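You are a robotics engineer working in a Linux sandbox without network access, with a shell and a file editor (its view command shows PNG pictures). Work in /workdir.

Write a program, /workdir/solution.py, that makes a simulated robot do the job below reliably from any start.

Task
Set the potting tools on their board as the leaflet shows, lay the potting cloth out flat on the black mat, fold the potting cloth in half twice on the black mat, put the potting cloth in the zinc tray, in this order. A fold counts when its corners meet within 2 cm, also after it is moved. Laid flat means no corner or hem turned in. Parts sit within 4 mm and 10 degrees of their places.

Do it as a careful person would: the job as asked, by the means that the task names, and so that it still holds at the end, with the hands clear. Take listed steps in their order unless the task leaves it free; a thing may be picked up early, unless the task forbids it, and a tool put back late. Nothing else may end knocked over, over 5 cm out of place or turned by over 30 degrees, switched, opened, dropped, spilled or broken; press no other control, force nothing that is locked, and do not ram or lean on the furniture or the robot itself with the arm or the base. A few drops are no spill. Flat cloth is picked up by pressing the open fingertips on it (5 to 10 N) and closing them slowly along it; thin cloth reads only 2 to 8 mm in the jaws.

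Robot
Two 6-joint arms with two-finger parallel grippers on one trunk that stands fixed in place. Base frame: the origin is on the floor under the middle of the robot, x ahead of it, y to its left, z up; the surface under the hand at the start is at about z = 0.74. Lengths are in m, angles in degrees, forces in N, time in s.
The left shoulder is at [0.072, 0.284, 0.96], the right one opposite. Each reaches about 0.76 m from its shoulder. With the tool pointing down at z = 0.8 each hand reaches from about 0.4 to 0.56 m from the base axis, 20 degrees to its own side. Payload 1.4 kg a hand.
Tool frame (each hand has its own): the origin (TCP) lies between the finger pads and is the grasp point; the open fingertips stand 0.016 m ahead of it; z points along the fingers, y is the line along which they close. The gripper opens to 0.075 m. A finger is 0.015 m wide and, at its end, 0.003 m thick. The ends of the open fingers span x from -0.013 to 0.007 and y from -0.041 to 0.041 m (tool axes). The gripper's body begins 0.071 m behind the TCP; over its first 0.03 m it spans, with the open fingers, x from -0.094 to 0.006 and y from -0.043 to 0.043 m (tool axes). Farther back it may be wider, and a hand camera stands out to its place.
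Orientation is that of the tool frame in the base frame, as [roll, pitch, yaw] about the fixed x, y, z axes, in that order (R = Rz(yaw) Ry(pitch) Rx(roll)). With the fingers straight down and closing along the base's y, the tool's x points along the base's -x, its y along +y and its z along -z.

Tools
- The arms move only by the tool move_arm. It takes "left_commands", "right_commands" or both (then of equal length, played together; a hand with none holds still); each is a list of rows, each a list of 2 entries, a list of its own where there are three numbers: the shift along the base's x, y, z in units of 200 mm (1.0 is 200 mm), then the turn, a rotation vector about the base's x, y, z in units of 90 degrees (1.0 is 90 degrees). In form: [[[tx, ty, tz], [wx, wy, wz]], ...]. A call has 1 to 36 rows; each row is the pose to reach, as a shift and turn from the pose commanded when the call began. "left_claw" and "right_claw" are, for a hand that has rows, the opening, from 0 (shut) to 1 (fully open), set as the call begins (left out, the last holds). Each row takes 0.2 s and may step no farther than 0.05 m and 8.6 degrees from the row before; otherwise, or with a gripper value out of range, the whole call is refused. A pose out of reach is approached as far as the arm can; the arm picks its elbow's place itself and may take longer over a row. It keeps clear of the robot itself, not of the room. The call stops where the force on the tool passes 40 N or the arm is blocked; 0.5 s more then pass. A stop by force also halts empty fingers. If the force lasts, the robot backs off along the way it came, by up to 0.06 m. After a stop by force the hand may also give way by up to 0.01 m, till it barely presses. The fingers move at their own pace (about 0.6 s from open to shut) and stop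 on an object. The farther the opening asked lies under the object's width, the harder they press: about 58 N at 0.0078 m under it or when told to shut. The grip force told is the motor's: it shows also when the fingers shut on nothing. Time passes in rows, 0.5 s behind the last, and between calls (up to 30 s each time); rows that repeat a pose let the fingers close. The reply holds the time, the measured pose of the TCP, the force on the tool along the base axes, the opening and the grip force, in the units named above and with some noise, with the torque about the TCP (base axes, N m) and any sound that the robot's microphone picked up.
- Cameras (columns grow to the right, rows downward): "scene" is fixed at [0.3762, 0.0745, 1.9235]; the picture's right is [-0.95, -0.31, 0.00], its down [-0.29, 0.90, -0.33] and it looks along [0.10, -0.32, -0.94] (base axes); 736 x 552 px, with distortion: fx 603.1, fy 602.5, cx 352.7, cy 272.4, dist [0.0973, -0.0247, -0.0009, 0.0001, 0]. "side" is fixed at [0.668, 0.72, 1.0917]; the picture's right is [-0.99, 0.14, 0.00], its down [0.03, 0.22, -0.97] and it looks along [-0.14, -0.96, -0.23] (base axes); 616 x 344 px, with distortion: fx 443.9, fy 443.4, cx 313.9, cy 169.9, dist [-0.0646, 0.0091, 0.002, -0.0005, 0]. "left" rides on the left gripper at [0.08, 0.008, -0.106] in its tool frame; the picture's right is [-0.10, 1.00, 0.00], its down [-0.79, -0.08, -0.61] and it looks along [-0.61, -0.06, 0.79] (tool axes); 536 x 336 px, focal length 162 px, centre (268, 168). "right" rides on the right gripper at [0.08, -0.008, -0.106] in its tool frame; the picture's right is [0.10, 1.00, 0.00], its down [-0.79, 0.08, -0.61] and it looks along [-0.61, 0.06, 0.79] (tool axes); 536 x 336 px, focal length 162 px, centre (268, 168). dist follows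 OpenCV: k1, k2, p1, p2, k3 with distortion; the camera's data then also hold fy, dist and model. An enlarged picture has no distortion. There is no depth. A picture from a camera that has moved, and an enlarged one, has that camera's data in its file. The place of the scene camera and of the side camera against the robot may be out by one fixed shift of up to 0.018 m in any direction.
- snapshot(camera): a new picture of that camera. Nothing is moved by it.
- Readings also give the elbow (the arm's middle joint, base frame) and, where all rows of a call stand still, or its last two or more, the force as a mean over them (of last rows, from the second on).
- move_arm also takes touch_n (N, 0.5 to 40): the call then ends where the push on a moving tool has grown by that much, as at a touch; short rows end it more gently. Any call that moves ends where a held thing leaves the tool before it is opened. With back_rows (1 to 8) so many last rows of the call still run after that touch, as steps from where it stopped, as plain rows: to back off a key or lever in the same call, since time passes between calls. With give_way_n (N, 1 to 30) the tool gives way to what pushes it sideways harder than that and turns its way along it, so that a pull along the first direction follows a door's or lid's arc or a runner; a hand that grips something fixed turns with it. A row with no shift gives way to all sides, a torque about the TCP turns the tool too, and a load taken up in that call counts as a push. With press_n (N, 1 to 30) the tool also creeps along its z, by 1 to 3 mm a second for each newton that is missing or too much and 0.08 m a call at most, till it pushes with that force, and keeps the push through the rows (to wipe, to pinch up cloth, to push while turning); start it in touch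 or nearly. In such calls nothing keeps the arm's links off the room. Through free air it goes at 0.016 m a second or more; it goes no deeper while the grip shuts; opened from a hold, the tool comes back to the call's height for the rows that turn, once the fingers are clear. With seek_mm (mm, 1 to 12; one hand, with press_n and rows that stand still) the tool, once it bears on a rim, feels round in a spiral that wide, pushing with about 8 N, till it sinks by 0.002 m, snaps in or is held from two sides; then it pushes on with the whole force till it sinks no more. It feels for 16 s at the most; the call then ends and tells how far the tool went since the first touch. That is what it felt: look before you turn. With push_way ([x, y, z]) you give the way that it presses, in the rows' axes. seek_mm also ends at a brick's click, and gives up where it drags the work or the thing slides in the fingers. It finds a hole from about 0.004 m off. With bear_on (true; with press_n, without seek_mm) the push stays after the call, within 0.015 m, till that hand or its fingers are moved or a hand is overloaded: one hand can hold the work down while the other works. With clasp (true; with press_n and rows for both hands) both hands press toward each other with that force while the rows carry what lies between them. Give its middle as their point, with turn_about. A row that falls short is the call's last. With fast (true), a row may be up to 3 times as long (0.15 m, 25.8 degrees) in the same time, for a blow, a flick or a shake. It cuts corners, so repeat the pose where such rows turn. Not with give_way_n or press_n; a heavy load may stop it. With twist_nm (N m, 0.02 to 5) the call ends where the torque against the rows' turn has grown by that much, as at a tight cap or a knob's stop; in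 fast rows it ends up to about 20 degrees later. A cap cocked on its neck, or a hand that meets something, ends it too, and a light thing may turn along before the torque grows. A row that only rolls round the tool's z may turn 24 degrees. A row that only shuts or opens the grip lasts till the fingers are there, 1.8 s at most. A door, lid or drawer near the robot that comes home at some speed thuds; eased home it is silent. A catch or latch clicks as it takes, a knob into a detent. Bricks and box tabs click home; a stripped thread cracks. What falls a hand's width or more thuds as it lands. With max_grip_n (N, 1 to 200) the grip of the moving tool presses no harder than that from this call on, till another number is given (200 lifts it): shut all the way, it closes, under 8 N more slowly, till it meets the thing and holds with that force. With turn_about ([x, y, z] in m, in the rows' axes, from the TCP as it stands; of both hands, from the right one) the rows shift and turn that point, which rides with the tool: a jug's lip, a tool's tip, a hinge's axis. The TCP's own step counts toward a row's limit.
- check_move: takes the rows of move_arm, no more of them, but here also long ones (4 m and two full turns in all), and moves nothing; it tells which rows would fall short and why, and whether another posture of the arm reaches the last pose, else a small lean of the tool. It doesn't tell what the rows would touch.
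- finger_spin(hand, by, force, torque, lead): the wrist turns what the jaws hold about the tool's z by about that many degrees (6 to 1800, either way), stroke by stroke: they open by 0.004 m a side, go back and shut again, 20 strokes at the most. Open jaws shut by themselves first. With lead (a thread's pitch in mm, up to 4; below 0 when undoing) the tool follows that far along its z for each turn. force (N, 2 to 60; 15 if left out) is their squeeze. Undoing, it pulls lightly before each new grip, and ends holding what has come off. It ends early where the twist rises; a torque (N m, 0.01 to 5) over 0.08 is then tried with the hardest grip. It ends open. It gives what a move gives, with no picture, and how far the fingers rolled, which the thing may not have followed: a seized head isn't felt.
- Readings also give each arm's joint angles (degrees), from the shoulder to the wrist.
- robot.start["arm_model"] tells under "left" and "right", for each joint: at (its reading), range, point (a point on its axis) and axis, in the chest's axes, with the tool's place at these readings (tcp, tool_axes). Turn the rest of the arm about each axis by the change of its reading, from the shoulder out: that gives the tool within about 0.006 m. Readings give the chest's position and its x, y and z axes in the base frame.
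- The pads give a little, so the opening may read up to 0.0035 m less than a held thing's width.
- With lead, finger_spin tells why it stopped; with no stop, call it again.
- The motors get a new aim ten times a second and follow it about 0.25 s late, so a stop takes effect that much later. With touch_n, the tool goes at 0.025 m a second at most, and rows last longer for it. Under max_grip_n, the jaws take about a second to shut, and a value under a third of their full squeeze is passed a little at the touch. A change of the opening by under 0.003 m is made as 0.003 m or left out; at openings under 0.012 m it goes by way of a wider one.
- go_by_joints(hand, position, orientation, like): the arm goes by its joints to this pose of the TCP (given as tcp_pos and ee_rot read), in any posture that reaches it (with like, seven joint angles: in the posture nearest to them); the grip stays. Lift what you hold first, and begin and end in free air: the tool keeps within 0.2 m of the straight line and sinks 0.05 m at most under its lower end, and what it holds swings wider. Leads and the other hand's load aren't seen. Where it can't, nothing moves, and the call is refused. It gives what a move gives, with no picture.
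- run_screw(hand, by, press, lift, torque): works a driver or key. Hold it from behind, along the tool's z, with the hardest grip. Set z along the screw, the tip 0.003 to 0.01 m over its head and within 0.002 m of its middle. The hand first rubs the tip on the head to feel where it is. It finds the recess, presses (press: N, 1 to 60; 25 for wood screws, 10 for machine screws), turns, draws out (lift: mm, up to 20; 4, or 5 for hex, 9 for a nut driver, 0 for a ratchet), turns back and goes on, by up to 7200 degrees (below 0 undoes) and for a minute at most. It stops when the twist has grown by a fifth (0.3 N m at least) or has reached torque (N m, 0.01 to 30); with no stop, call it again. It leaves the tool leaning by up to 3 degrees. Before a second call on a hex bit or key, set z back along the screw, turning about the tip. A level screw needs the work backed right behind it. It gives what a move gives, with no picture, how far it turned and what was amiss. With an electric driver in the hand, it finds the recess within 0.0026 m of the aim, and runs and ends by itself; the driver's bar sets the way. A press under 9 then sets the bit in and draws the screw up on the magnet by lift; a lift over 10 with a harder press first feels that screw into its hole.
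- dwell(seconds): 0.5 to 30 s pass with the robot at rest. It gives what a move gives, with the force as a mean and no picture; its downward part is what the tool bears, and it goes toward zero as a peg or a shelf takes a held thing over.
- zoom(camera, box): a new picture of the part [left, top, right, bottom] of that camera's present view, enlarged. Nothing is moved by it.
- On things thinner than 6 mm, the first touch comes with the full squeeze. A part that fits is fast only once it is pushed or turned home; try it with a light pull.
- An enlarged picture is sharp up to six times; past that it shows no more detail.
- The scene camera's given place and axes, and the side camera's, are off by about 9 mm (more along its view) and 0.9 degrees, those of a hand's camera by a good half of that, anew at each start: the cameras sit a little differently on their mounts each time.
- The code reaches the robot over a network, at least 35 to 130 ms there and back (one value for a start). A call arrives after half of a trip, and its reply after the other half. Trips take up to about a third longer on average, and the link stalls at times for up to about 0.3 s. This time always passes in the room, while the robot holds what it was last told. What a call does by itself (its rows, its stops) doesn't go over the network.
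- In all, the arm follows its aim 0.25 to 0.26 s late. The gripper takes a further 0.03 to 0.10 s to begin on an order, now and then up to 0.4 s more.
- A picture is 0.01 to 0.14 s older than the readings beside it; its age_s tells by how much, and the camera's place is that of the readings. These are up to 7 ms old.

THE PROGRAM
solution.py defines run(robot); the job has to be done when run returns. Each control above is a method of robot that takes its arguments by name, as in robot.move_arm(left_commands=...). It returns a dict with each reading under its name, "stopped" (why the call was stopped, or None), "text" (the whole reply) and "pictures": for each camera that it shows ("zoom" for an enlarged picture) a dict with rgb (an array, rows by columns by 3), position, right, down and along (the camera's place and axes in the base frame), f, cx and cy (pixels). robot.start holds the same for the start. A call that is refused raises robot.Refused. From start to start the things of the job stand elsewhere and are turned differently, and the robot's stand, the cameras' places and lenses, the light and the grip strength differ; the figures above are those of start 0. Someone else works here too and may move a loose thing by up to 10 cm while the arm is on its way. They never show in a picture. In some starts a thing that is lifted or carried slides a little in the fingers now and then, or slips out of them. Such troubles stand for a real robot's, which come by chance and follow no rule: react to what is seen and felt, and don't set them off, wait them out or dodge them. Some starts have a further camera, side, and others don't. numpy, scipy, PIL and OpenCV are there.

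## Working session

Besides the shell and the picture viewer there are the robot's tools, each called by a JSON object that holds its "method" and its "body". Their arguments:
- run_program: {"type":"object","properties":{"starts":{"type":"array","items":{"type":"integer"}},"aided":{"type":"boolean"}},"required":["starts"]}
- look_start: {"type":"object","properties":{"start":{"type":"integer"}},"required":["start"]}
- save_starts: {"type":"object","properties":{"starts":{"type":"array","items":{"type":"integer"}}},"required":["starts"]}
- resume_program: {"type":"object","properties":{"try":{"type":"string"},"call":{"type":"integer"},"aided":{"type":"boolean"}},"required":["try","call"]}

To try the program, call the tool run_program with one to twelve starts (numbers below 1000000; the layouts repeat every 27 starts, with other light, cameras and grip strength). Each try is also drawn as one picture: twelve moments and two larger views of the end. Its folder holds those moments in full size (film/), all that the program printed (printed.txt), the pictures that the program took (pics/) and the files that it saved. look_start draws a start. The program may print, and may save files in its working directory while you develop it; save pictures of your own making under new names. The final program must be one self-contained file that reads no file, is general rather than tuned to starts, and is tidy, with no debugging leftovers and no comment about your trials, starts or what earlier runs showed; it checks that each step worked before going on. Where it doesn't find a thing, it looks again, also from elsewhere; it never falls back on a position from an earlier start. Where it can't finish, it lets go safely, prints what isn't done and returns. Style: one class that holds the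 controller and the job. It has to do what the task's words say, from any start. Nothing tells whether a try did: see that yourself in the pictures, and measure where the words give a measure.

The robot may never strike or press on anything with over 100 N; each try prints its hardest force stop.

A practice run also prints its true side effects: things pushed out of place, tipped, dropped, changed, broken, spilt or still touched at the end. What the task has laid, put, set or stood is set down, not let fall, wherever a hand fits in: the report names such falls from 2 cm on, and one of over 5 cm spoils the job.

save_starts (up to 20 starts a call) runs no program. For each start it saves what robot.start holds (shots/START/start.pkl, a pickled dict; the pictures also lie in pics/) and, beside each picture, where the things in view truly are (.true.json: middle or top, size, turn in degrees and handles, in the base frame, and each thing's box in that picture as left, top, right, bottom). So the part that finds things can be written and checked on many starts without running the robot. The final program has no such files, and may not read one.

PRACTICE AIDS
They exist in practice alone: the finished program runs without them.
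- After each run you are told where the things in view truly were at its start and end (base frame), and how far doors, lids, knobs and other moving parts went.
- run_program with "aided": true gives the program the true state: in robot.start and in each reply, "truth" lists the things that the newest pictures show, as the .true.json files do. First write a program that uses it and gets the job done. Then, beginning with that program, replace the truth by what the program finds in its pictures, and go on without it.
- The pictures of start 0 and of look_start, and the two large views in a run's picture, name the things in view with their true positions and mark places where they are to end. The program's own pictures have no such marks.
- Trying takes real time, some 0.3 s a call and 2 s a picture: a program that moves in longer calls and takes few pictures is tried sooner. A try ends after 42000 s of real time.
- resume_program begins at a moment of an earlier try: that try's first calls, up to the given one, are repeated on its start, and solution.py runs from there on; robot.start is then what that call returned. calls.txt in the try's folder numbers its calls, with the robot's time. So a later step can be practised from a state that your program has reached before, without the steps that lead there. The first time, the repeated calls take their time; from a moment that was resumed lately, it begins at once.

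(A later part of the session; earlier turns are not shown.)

```bash
cd /workdir && sed -n 1,330p src/p_cloth.py
```

```text
    # ------------------------------------------------------------ handling the cloth

    def look_at_cloth(self, name="scene", near=None, half=0.36):
        """The cloth as a camera shows it round the mat or round a place, or None."""
        grid = lift_to(plan_points(self.mat[:2, 3] if near is None else near, half), MAT_Z + 0.002)
        cam = self.zoom_on(name, grid[::len(grid) - 1, ::len(grid) - 1].reshape(-1, 3))
        hidden = cam.covered.astype(np.uint8)
        paint_hull(hidden, cam, apply(self.board, box_corners([0, 0, -0.01], [*BOARD_HALF + 0.003, 0.011])))
        for part in [s for parts in self.item_solids().values() for s in parts]:
            paint_hull(hidden, cam, apply(part.T, box_corners([0, 0, 0], part.half + part.radius * np.array([1, 1, 0]))))
        pixels = project(cam, grid)
        tones, unknown = sample(cam.tones, pixels), (sample(hidden, pixels) > 0) | ~in_view(cam, pixels)
        unknown[[0, -1]] = unknown[:, [0, -1]] = True
        x, y, _ = np.moveaxis(apply(inverse(self.table_frame()), grid), 2, 0)
        unknown |= (x < -MAT_HALF[0] - 0.012) | (np.abs(y) > TABLE_END) | ((x > LEAFLET_FOOT[0]) & (y > LEAFLET_FOOT[1]))
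        on_mat = (np.abs(apply(inverse(self.mat), grid)[..., :2]) < MAT_HALF).all(2)
        bare = on_mat & ~unknown & (tones[..., 0] - tones[..., 1] < 0.13)
        if bare.sum() > 2000:
            tones[..., :2] -= np.median(tones[bare], 0)[:2] - 0.02
        view = cloth_view(grid[0, 0, :2], tones, unknown, near)
        if view: view.rgb = sample(cam.rgb, pixels); view.tones = tones; view.unk = unknown  # DEV
        return view

    def pinch_options(self, hand, point, along, gap, play=0.2, moves=(), height=MAT_Z, tilt=(0, 0, 0)):
        """Tool poses that set both fingertips on the mat, closing about along a heading, and can go on by these moves; and their costs."""
        options = [(off, hand_axes(along + off + side, lean)) for off in np.unique([-play, 0, play])
                   for side in (-math.pi / 2, math.pi / 2) for lean in np.radians(np.arange(-28, 41, 4))]
        T = tip_poses(turn(tilt) @ np.array([R for _, R in options]), lift_to(point, height))
        slack, room = self.pose_quality(hand, T, gap, skip=("table", OTHER[hand]))
        for move in [pose(p=0.05 * UP), *moves]:
            slack = np.minimum(slack, self.angles_for(hand, move @ T)[1])
        return T, (3 * np.abs([off for off, _ in options]) + 4 * (1 + T[:, 2, 2]) + 4 * np.maximum(0.25 - slack, 0)
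                   + 60 * np.maximum(0.025 - room, 0) + 50 * ((slack < 0.03) | (room < 0.006)))

    def pinch_pair(self, points, along, gap, play=0.0):
        """Poses for both hands to pinch at their points side by side, and their cost."""
        (A, a), (B, b) = (self.pinch_options(h, points[h], along[h], gap, play) for h in HANDS)
        i, k = np.unravel_index(np.argsort(a[:, None] + b, axis=None)[:1300], (len(a), len(b)))
        cost = a[i] + b[k]
        if cost[0] < 50:
            cost += 2 * crowding(self.arms_apart({"left": A[i], "right": B[k]}, gap))
        return {"left": A[i[cost.argmin()]], "right": B[k[cost.argmin()]]}, float(cost.min())

    def work_jaws(self, hands, gap, rows=1, **options):
        """Sets the opening while the arms keep their aim."""
        call = {}
        for h in hands:
            call[h + "_commands"], call[h + "_claw"] = [[[0, 0, 0], [0, 0, 0]]] * rows, min(1.0, gap / FULL_GAP)
        self.reading = self.robot.move_arm(**call, **options)
        for h in hands:
            self.aim_lost[h] = bool(self.aim_lost[h] or self.reading["stopped"] or "press_n" in options)

    def push(self, hands, force):
        """Options of a move that keep the fingertips pressed straight down."""
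        return {"press_n": force, "push_way": unit(sum(unit(give(h, self.motor_angles(h))[1]) for h in hands)).tolist()}

    def touch_down(self, poses, gap, force, within=0.01):
        """Sets the open fingertips on the cloth, this near their places along the closing line, and presses; tells whether they got there."""
        aims = dict(poses)
        for _ in range(3):
            if self.follow({h: [shifted(T, z * UP) for z in (0.027, 0.02, 0.014)] for h, T in aims.items()}, 0.025):
                return False
            if max(self.settle(h, shifted(T, 0.014 * UP), 0.0015, 2) for h, T in aims.items()) > 0.015:
                return False
            self.follow({h: [shifted(T, 0.001 * UP)] for h, T in aims.items()}, 0.006, free=False, still=1)
            misses = {h: (self.tip(h) - apply(poses[h], FINGERTIP)) * [1, 1, 0] for h in aims}
            aims = {h: shifted(T, -0.7 * misses[h]) for h, T in aims.items() if abs(misses[h] @ T[:3, 1]) > within}
            if not aims:
                break
            log('   again', {h: np.round(misses[h] * 1e3, 1) for h in aims})  # DEV
        self.press(poses, gap, force)
        return True

    def press(self, poses, gap, force):
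        """Presses down the fingertips that stand at these poses."""
        self.trail = [{h: self.tip(h) for h in poses}]  # DEV
        angles = {h: self.angles_for(h, shifted(self.where(h), np.clip(T[2, 3] - 0.001 - self.where(h)[2, 3], -0.004, 0) * UP))[0] for h, T in poses.items()}
        self.play({h: [q + force * give(h, q)[0]] for h, q in angles.items()})
        self.work_jaws(poses, gap, 2, **self.push(poses, force))
        self.trail.append({h: self.tip(h) for h in poses})  # DEV

    def gather(self, hands):
        """Shuts the pressing fingers slowly along the cloth."""
        for grip in (6, 25):
            self.work_jaws(hands, 0, max_grip_n=grip, **self.push(hands, PINCH_FORCE))

    def pinch(self, poses, gap, lift=0.025, within=0.01):
        """Pinches the cloth up with one or both hands; tells whether they hold it."""
        if not self.touch_down(poses, gap, PINCH_FORCE, within):
            return False
        self.gather(poses)
        self.trail.append({h: self.tip(h) for h in poses})  # DEV
        if lift:
            self.follow({h: [shifted(self.where(h), lift * UP)] for h in poses}, 0.015)
        for h, T in poses.items(): log('   pinch', h, 'lean', round(np.degrees(np.arccos(-T[2, 2]))), self.gap(h), np.round((np.array([t[h] for t in self.trail]) - apply(T, FINGERTIP)) * 1e3).astype(int).tolist())  # DEV
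        return all(map(self.holds_cloth, poses))

    def stroke(self, hand, T, by, gap, swing=0.0):
        """Presses the fingertips on the cloth and draws it along the mat, turning it as well; they go on by what they still lack."""
        if self.travel(hand, shifted(T, 0.05 * UP), gap, still=0) or not self.touch_down({hand: T}, gap, 3):
            return
        axes, start, by = self.where(hand)[:3, :3], self.tip(hand), lift_to(by, 0.0)
        self.aim[hand], done, wanted = self.motor_angles(hand), np.zeros(4), np.r_[by - min(0.006, norm(by)) * unit(by), swing]
        for _ in range(3):
            count = math.ceil(max(norm((wanted - done)[:3]) / 0.01 + 0.4, abs(wanted[3] - done[3]) / 0.07))
            steps = np.linspace(done, wanted, count + 1)[1:]
            path = tip_poses(np.array([turn(angle * UP) @ axes for angle in steps[:, 3]]), start + steps[:, :3])
            stopped, rest = self.play({hand: list(self.angles_for(hand, path)[0])}, **self.push([hand], 3)), start + by - self.tip(hand)
            self.trail.append({hand: self.tip(hand)})  # DEV
            if stopped or rest @ unit(by) < 0.007:
                break
            done, wanted = wanted, wanted + np.r_[0.9 * rest[:2], 0, 0]
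        self.follow({hand: [shifted(self.where(hand), 0.05 * UP)]}, 0.02, still=0)
        log('   stroke', hand, np.round(by * 1e3), round(np.degrees(swing)), np.round((np.array([t[hand] for t in self.trail[1:]]) - apply(T, FINGERTIP)) * 1e3).astype(int).tolist())  # DEV

    def holds_cloth(self, hand):
        return ONE_LAYER < self.gap(hand) < 0.03

    def cloth_shift(self, hand, view, point):
        """How far the cloth round a point lies from where a view showed it, as a hand's camera sees it; None if it is not that cloth."""
        near = self.look_at_cloth(hand, point, 0.06)
        if near is None:
            return None
        known = (near.unknown == 0).astype(np.float32)
        wider = plan_sample(view, view.red, plan_points(point, 0.082))
        scores = np.nan_to_num(cv2.matchTemplate(wider, near.red, cv2.TM_CCOEFF_NORMED, mask=known), posinf=0, neginf=0)
        scores = cv2.resize(scores, None, fx=4, fy=4, interpolation=cv2.INTER_CUBIC)
        shift = 0.022 - ((np.array(cv2.minMaxLoc(scores)[3]) + 0.5) / 4 - 0.5) * PLAN_STEP
        log('   shift', hand, np.round(shift * 1e3, 1), '%.2f' % scores.max(), 'known %.2f' % known.mean()); dev_near(self, near, view, point)  # DEV
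        return shift if scores.max() > 0.6 and np.abs(shift).max() < 0.021 else None

    def let_go(self, hands, gap=0.04):
        self.work_jaws(hands, gap)
        self.follow({h: [shifted(self.where(h), 0.07 * UP)] for h in hands}, 0.025, still=0)

    def stretch(self, longest):
        """Draws the hands apart until the cloth between them is taut; gives the length that it has between them."""
        poses = {h: self.where(h) for h in HANDS}
        span = self.tip("left") - self.tip("right")
        wanted = reached = norm(span)
        while wanted < longest and wanted - reached < 0.02 and all(map(self.holds_cloth, HANDS)):
            wanted += 0.03
            self.follow({h: [shifted(poses[h], SIDE[h] * unit(span) * (wanted - norm(span)) / 2)] for h in HANDS}, 0.02, free=False)
            reached = norm(self.tip("left") - self.tip("right"))
        log('   stretch %.3f -> %.3f %.3f' % (norm(span), wanted, reached), self.gap('left'), self.gap('right'))  # DEV
        return reached - 0.6 * (wanted - reached)

    # ------------------------------------------------------------ laying the cloth down

    def ground_costs(self):
        """Maps of the places round the mat: how unfit each is for the cloth, and the room that a hand and a hem have there."""
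        grid = box_grid(self.mat[:2, 3], (0.6, 0.6), 0.01, MAT_Z + 0.008)
        parts = self.furniture()
        tall = [s for group in self.item_solids().values() for s in group if s.half[2] > 0.015]

        def away(solids, z=0.0):
            return np.min([distance_to(s, grid + z * UP) for s in solids] + [np.ones(len(grid))], 0)

        def within(distance, margin):
            return np.clip(1 - distance / margin, 0, 1)

        off_mat, tray = distance_to(solid(self.mat, (*MAT_HALF, 0.1)), grid), [solid(self.tray, (*TRAY_HALF, TRAY_RIM))]
        platform = away([solid(pose(p=PLATFORM[0]), PLATFORM[1] + [0, 0, 0.1])])
        front = apply(inverse(self.table_frame()), grid)[:, 0] + MAT_HALF[0] + 0.012
        cost = (np.clip(off_mat / 0.015 + 0.5, 0, 1) + 8 * np.maximum(off_mat, 0) + 6 * within(away(tray), 0.015)
                + 15 * within(away(parts["board"]), 0.02) + 15 * within(away(tall), 0.06) + 6 * within(platform, 0.02)
                + 6 * within(away(parts["leaflet"], 0.03), 0.02) + 4 * within(front, 0.01))
        room = np.min([away(tray + parts["board"]), away(tall) - 0.03, platform - 0.02, front + 0.01], 0)
        free = np.min([away(tray + parts["board"]), away(tall) - 0.03, away(parts["leaflet"], 0.03), front + 0.045], 0)
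        return NS(origin=grid[0, :2], cost=cost.reshape(121, 121), room=room.reshape(121, 121), free=free.reshape(121, 121))

    def lay_options(self, hands, span, outline, drag, central=False):
        """Places to lay the cloth, best first. The hands end a span apart; outline(s) is the cloth's half width s behind them."""
        ground, (behind, widths) = self.ground_costs(), np.array(outline).T
        s = np.linspace(behind[0], behind[-1], 13)
        shape = np.array([(-b, w * k) for b, w in zip(s, np.interp(s, behind, widths)) for k in np.linspace(-1, 1, 13)])
        trail = shape[-13:] - [drag, 0]
        middles = box_grid(self.mat[:2, 3], (0.15, 0.15), 0.01)[:, :2]
        options = []
        for way in heading(self.mat[:, 0]) + np.radians(np.arange(0, 360, 10)):
            m = direction(way)
            axes, fronts = np.array([m, across(m)]), middles + m * behind[-1] / 2
            aim = self.mat[:2, 3] + 0.015 * m if central else [self.mat[0, 3] - 0.02, 0.0]
            common = (map_value(ground, ground.cost, fronts[:, None] + shape @ axes).mean(1)
                      + 0.04 * map_value(ground, ground.cost, fronts[:, None] + trail @ axes).mean(1)
                      + 0.3 * np.abs(middles - aim).sum(1))
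            for side in (1, -1) if len(hands) == 2 else (0,):
                if side * m[0] < -0.2:
                    continue
                cost, ends = common + abs(side) * (1 - side * m[0]) * (0.5 - 0.4 * side * m[0]), {}
                for h in hands:
                    ends[h] = fronts + side * SIDE[h] * across(m) * span / 2
                    last, first = (np.linalg.norm(p - SHOULDER[h][:2], axis=1) for p in (ends[h], ends[h] - m * behind[-1]))
                    cost = cost + (4 * np.maximum(last - 0.63, 0) + 20 * np.maximum(last - 0.68, 0) + 6 * np.maximum(0.2 - last, 0)
                                   + 3 * np.maximum(first - 0.63, 0) + 20 * np.maximum(first - 0.72, 0) + 6 * np.maximum(0.19 - first, 0)
                                   + 12 * np.maximum(0.03 - map_value(ground, ground.room, ends[h]), 0))
                k = cost.argmin()
                options.append(NS(cost=float(cost[k]), way=m, side=side, ends={h: ends[h][k] for h in hands}))
        return sorted(options, key=lambda o: o.cost)

    def lay_down(self, options, length, grips):
        """Trails the hanging cloth of this length onto the mat at the first place that the arms can serve; gives that place."""
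        starts, platform = {h: self.where(h) for h in grips}, solid(pose(p=PLATFORM[0]), PLATFORM[1] + [0, 0, 1])
        for option, drag in [(o, d) for o in options[:4] for d in (0.07, 0.035, 0.0)] + [(o, 0.0) for o in options[4:12]]:
            steps = [(-length - drag - 0.015, length + 0.035, 0, 0), (-length - drag + 0.125, length - 0.04, 0, 0), *LANDING]
            routes, axes, aside = {}, {}, across(option.way)
            for h, grip in grips.items():
                upright = turn(UP * (heading(-option.way) - grip.inward)) @ grip.pose[:3, :3]
                routes[h] = [lift_to(option.ends[h] + s * option.way + pull * option.side * SIDE[h] * aside, MAT_Z + z) for s, z, pull, _ in steps]
                axes[h] = [turn(-tilt * lift_to(aside, 0.0)) @ upright for *_, tilt in steps]
            if any(distance_to(platform, route[0]) < 0.025 for route in routes.values()):
                continue
            plans, cost = self.plan_routes(starts, routes, axes)
            if cost < 50 and self.passable(plans):
                log('   lay', 'way %.0f' % np.degrees(heading(option.way)), 'cost %.2f %.1f' % (option.cost, cost), 'drag', drag, 'len %.2f' % length, list(option.ends.values()))  # DEV
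                self.follow(plans, 0.03, free=False)
                return option
            if cost < 50: log('   impassable')  # DEV
        return None

    # ------------------------------------------------------------ spreading the cloth

    def reach_for(self, hand, spots, fetching):
        """How hard it is for a hand to pinch each spot, and where: one that is too far off has to be stroked nearer first, at that cost."""
        count, ground = len(spots.hem), self.ground_costs()
        efforts = [self.pinch_options(hand, spots.points[k], heading(spots.along[k]), PINCH_GAP)[1].min() for k in np.arange(1, count + 1, 3) % count]
        efforts, handy = np.repeat(efforts, 3)[:count], ground.origin + 0.01 * np.argwhere((ground.room > 0.05) & (ground.cost < 2))
        handy = np.vstack([handy[np.linalg.norm(handy - SHOULDER[hand][:2], axis=1) < EASY_REACH], SHOULDER[hand][:2]])
        excess, nearest = cKDTree(handy).query(spots.points)
        away = np.min([np.linalg.norm(spots.points - SHOULDER[h][:2], axis=1) for h in HANDS], 0)
        fetched = (efforts >= 50) & (excess > 0.01) & (excess < 0.16) & (away < 0.67)
        return np.where(fetched, fetching + 40 * excess, efforts), np.where(fetched[:, None], handy[nearest], spots.points)

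    def choose_grips(self, view, trailing, rng, noise, fetching, both):
        """The two spots of the outline that are most worth holding, by their hands in the order to take them; or else one spot."""
        def grip(hand, k, T):
            return NS(spot=spots.points[k], point=places[hand][k], along=spots.along[k], hem=spots.hem[k], pose=T)

        spots, worth, places = edge_spots(view), {}, {}
        liking = ndimage.gaussian_filter1d(rng.normal(0, 5 * noise, len(spots.hem)), 7, mode="wrap")
        liking += np.clip(3 * (spots.points - view.middle) @ trailing, -0.25, 0.1)
        for hand in HANDS:
            efforts, places[hand] = self.reach_for(hand, spots, fetching)
            worth[hand] = spots.worth + liking - 0.15 * efforts
        span = places["left"][:, None] - places["right"]
        score = (worth["left"][:, None] + worth["right"] + hold_worth(spots)
                 + np.interp(span[..., 1] / (np.linalg.norm(span, axis=2) + 1e-9), [-0.5, -0.3, 1.0], [-50, -0.6, 0]))
        best, near = NS(score=-1.5, grips=None), np.linalg.norm(spots.points[:, None] - spots.points, axis=2) < 0.025
        for _ in range(25 * both):
            i, k = np.unravel_index(score.argmax(), score.shape)
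            if score[i, k] < best.score:
                break
            pair = {"left": i, "right": k}
            poses, cost = self.pinch_pair({h: places[h][pair[h]] for h in HANDS}, {h: heading(spots.along[pair[h]]) for h in HANDS}, PINCH_GAP, 0.2)
            approaches = {h: np.array([shifted(poses[h], max(SIDE[h] * z, 0) * UP) for z in (-0.14, -0.07, 0, 0.07, 0.14)]) for h in HANDS}
            cramped = crowding(self.arms_apart(approaches, PINCH_GAP))
            barred = {"right": cramped[:2].max(), "left": cramped[3:].max()}
            rating = score[i, k] - 0.3 * cramped[2] - 0.02 * min(barred.values()) - 0.005 * max(barred.values())
            if cost < 50 and rating > best.score:
                best = NS(score=rating, grips={h: grip(h, pair[h], poses[h])
                                               for h in sorted(HANDS, key=lambda h: -spots.hem[pair[h]] - 0.1 * barred[h])})
                best.text = 'score %.2f worth %.1f %.1f hold %.1f len %.3f dir %d cost %.1f fetch %s' % (score[i, k], spots.worth[i], spots.worth[k], hold_worth(spots)[i, k], norm(spots.points[i] - spots.points[k]), np.degrees(heading(span[i, k])), cost, [int(1e3 * norm(g.point - g.spot)) for g in best.grips.values()])  # DEV
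            score[np.ix_(near[i], near[k])] = -math.inf
        if best.grips:
            log('   pair', best.text)  # DEV
            return best.grips
        hand = max(HANDS, key=lambda h: worth[h].max())
        k = worth[hand].argmax()
        poses, costs = self.pinch_options(hand, places[hand][k], heading(spots.along[k]), PINCH_GAP)
        return {hand: grip(hand, k, poses[costs.argmin()])} if costs.min() < 50 else None

    def grip_anew(self, hand, grip, camera, berth):
        """The grip at about the same place as a camera shows the cloth now, so much farther from the other arm if it is near; or None."""
        view = self.look_at_cloth(camera, grip.point, 0.13)
        if view is None:
            return None
        spots = edge_spots(view)
        off = np.linalg.norm(spots.points - grip.point, axis=1)
        k = np.argmax(spots.worth - (off / 0.03) ** 2 + spots.along @ grip.along)
        T, cost = self.pinch_options(hand, spots.points[k], heading(spots.along[k]), PINCH_GAP)
        apart = self.arms_apart({hand: T, OTHER[hand]: self.where(OTHER[hand])[None]}, PINCH_GAP)
        cost += 3 * (3 - (T[:, :3, :3] * grip.pose[:3, :3]).sum((1, 2))) + crowding(apart) + np.minimum(crowding(apart - berth), 20)
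        log('   moved', hand, camera, np.round((spots.points[k] - grip.point) * 1e3), 'hem %.1f worth %.1f cost %.1f' % (spots.hem[k], spots.worth[k], cost.min()))  # DEV
        if off[k] > 0.045 or spots.worth[k] < -1.5 or cost.min() >= 50:
            return None
        return NS(spot=grip.spot, point=spots.points[k], along=spots.along[k], hem=spots.hem[k], pose=T[cost.argmin()])

    def take_edge(self, hand, grip):
        """Looks at a spot of the edge once more and pinches it; gives the grip that holds, or None."""
        for attempt in range(3):
            seen = self.grip_anew(hand, grip, "scene", 0.015 * attempt)
            if seen is None and not self.travel(hand, shifted(grip.pose, 0.1 * UP), PINCH_GAP):
                seen = self.grip_anew(hand, grip, hand, 0.015 * attempt)
            if seen is None:
                break
            grip, gap = seen, PINCH_GAP + 0.005 * attempt
            T = shifted(grip.pose, lift_to(0.006 * attempt * across(grip.along), 0.0))
            if self.travel(hand, shifted(T, 0.07 * UP), gap, still=0):
                break
            dev_pinch(self, hand, T)  # DEV
            if self.pinch({hand: T}, gap) and (self.gap(hand) < WAD or attempt == 2):
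                return grip
            self.let_go([hand], PINCH_GAP)
        return None

    def lay_from_one_hand(self, hand, grip):
        """Draws the cloth over the mat with the one hand that holds it."""
        grip.inward = heading(self.mat[:2, 3] - self.tip(hand)[:2])
        self.carry({hand: [np.r_[(self.tip(hand)[:2] + self.mat[:2, 3]) / 2, max(self.tip(hand)[2], MAT_Z + 0.25)]]})
        return self.lay_down(self.lay_options([hand], 0.0, [(0.0, 0.03), (0.34, 0.14)], 0.07), 0.36, {hand: grip})

    def lay_from_both_hands(self, view, held, overturn):
        """Lifts the cloth, draws it taut and lays it down; if it can with the side that lay up still up, or else turned over as asked."""
        span, middle = held["left"].spot - held["right"].spot, (held["left"].spot + held["right"].spot) / 2
        body = (view.middle - middle) @ across(unit(span)) * (-1 if overturn else 1)
        width = norm(self.tip("left") - self.tip("right"))
        first = self.lay_options(HANDS, 0.3, [(-0.045, 0.17), (0.33, HALF_SIDE)], 0.07)[0]
        line = first.ends["left"] - first.ends["right"]
        over = (first.ends["left"] + first.ends["right"]) / 2 - 0.18 * first.way
        up = {h: np.r_[self.tip(h)[:2] + 0.3 * (view.middle - middle), MAT_Z + 0.16] for h in HANDS}
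        high = {h: np.r_[over + SIDE[h] * unit(line) * max(width, min(width + 0.04, 0.2)) / 2, MAT_Z + 0.41] for h in HANDS}
        swing = turn([0, 0, wrap(heading(line) - heading(span))])
        if not self.carry({h: [up[h], high[h]] for h in HANDS}, {h: [held[h].pose[:3, :3], swing @ held[h].pose[:3, :3]] for h in HANDS}):
            log('   NO LIFT')  # DEV
            return None
        width = self.stretch(0.47)
        if not all(map(self.holds_cloth, HANDS)):
            return None
        dev_hang(self)  # DEV
```

```bash
cd /workdir && python - <<'E'
from PIL import Image
import glob
d='runs/091_start173/pics/'
fs=[d+'610_scene.png',d+'647_scene.png',d+'623_zoom.png']
im=Image.new('RGB',(736*2+400,552))
for i,f in enumerate(fs):
    a=Image.open(f).convert('RGB')
    if i==2:a.thumbnail((400,552))
    im.paste(a,(736*i,0))
im.save('tmp/m.png')
E
```

```text
Traceback (most recent call last):
  File "<stdin>", line 7, in <module>
FileNotFoundError: [Errno 2] No such file or directory: 'runs/091_start173/pics/610_scene.png'
```

View /workdir/tmp/m.png

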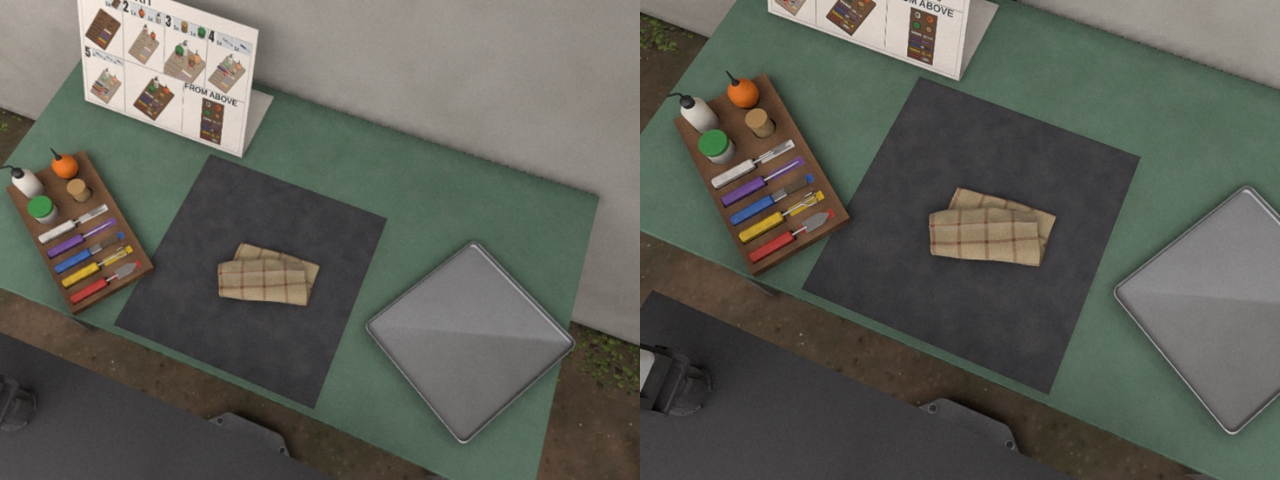

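```bash
cd /workdir && ls runs/091_start173/pics | grep png | grep -E '^(5[6-9]|6[0-5]).?_' | tr '\n' ' '; python - <<'E'
from PIL import Image
import glob,re
d='runs/091_start173/pics/'
fs=[f for f in sorted(glob.glob(d+'???_*.png')) if 560<int(f.split('/')[-1][:3])<651]
im=Image.new('RGB',(400*5,330*3))
for i,f in enumerate(fs[:15]):
    a=Image.open(f).convert('RGB');a.thumbnail((400,330));im.paste(a,(400*(i%5),330*(i//5)))
im.save('tmp/m.png')
E
```

```text
563_zoom.png 564_left.png 576_left.png 577_zoom.png 581_scene.png 582_zoom.png 583_zoom.png 585_scene.png 587_scene.png 609_scene.png 611_scene.png 612_zoom.png 613_zoom.png 626_zoom.png 637_zoom.png 657_scene.png 658_zoom.png 659_zoom.png 
```

View /workdir/tmp/m.png

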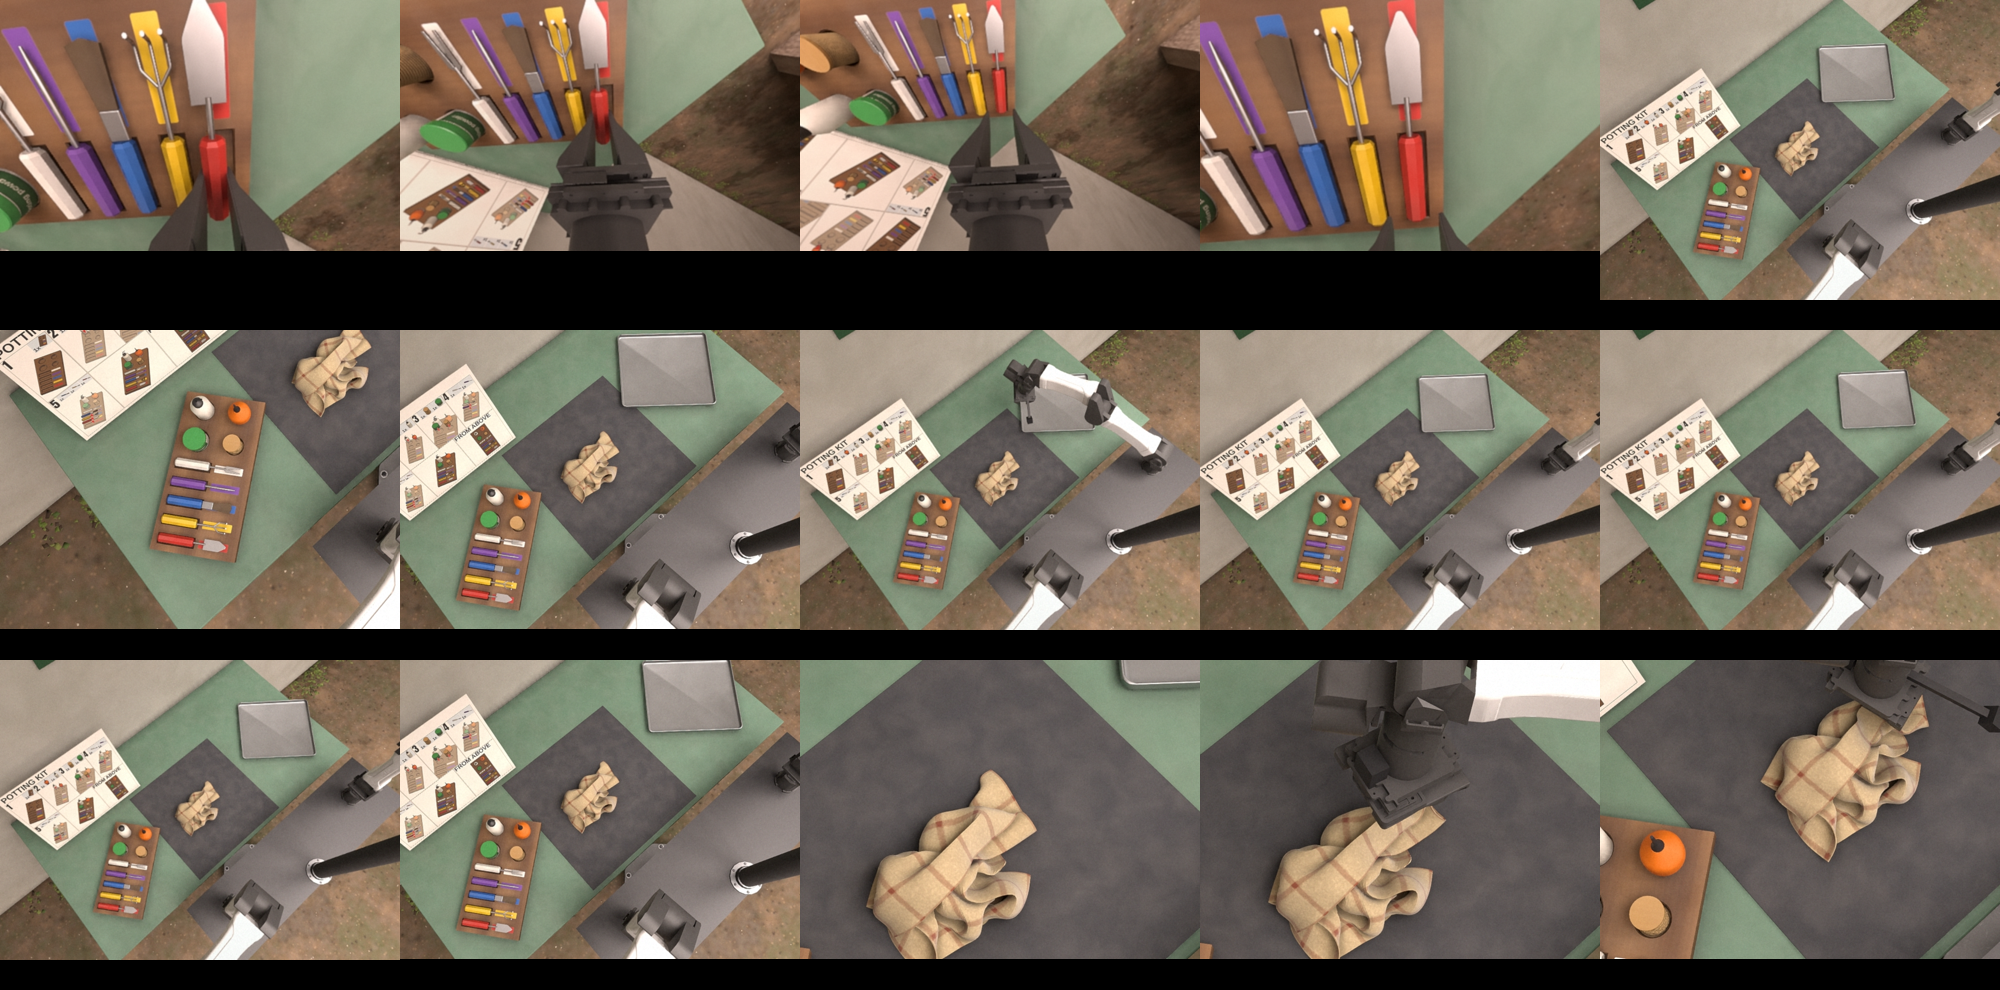

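```bash
cd /workdir && cat > pm.py <<'E'
import sys,glob
from PIL import Image,ImageDraw
d,a,b,cols,w=sys.argv[1],*map(int,sys.argv[2:6])
fs=sorted([(int(f.split('/')[-1].split('_')[0]),f) for f in glob.glob(d+'/pics/*.png')]);fs=[x for x in fs if a<=x[0]<=b]
h=int(w*.8);im=Image.new('RGB',(w*cols,h*((len(fs)+cols-1)//cols)))
for i,(n,f) in enumerate(fs):
    p=Image.open(f).convert('RGB');p.thumbnail((w,h));ImageDraw.Draw(p).text((3,3),str(n),fill=(255,255,0));im.paste(p,(w*(i%cols),h*(i//cols)))
im.save('tmp/m.png');print(len(fs))
E
python pm.py runs/091_start173 657 701 4 480
```

```text
9
```

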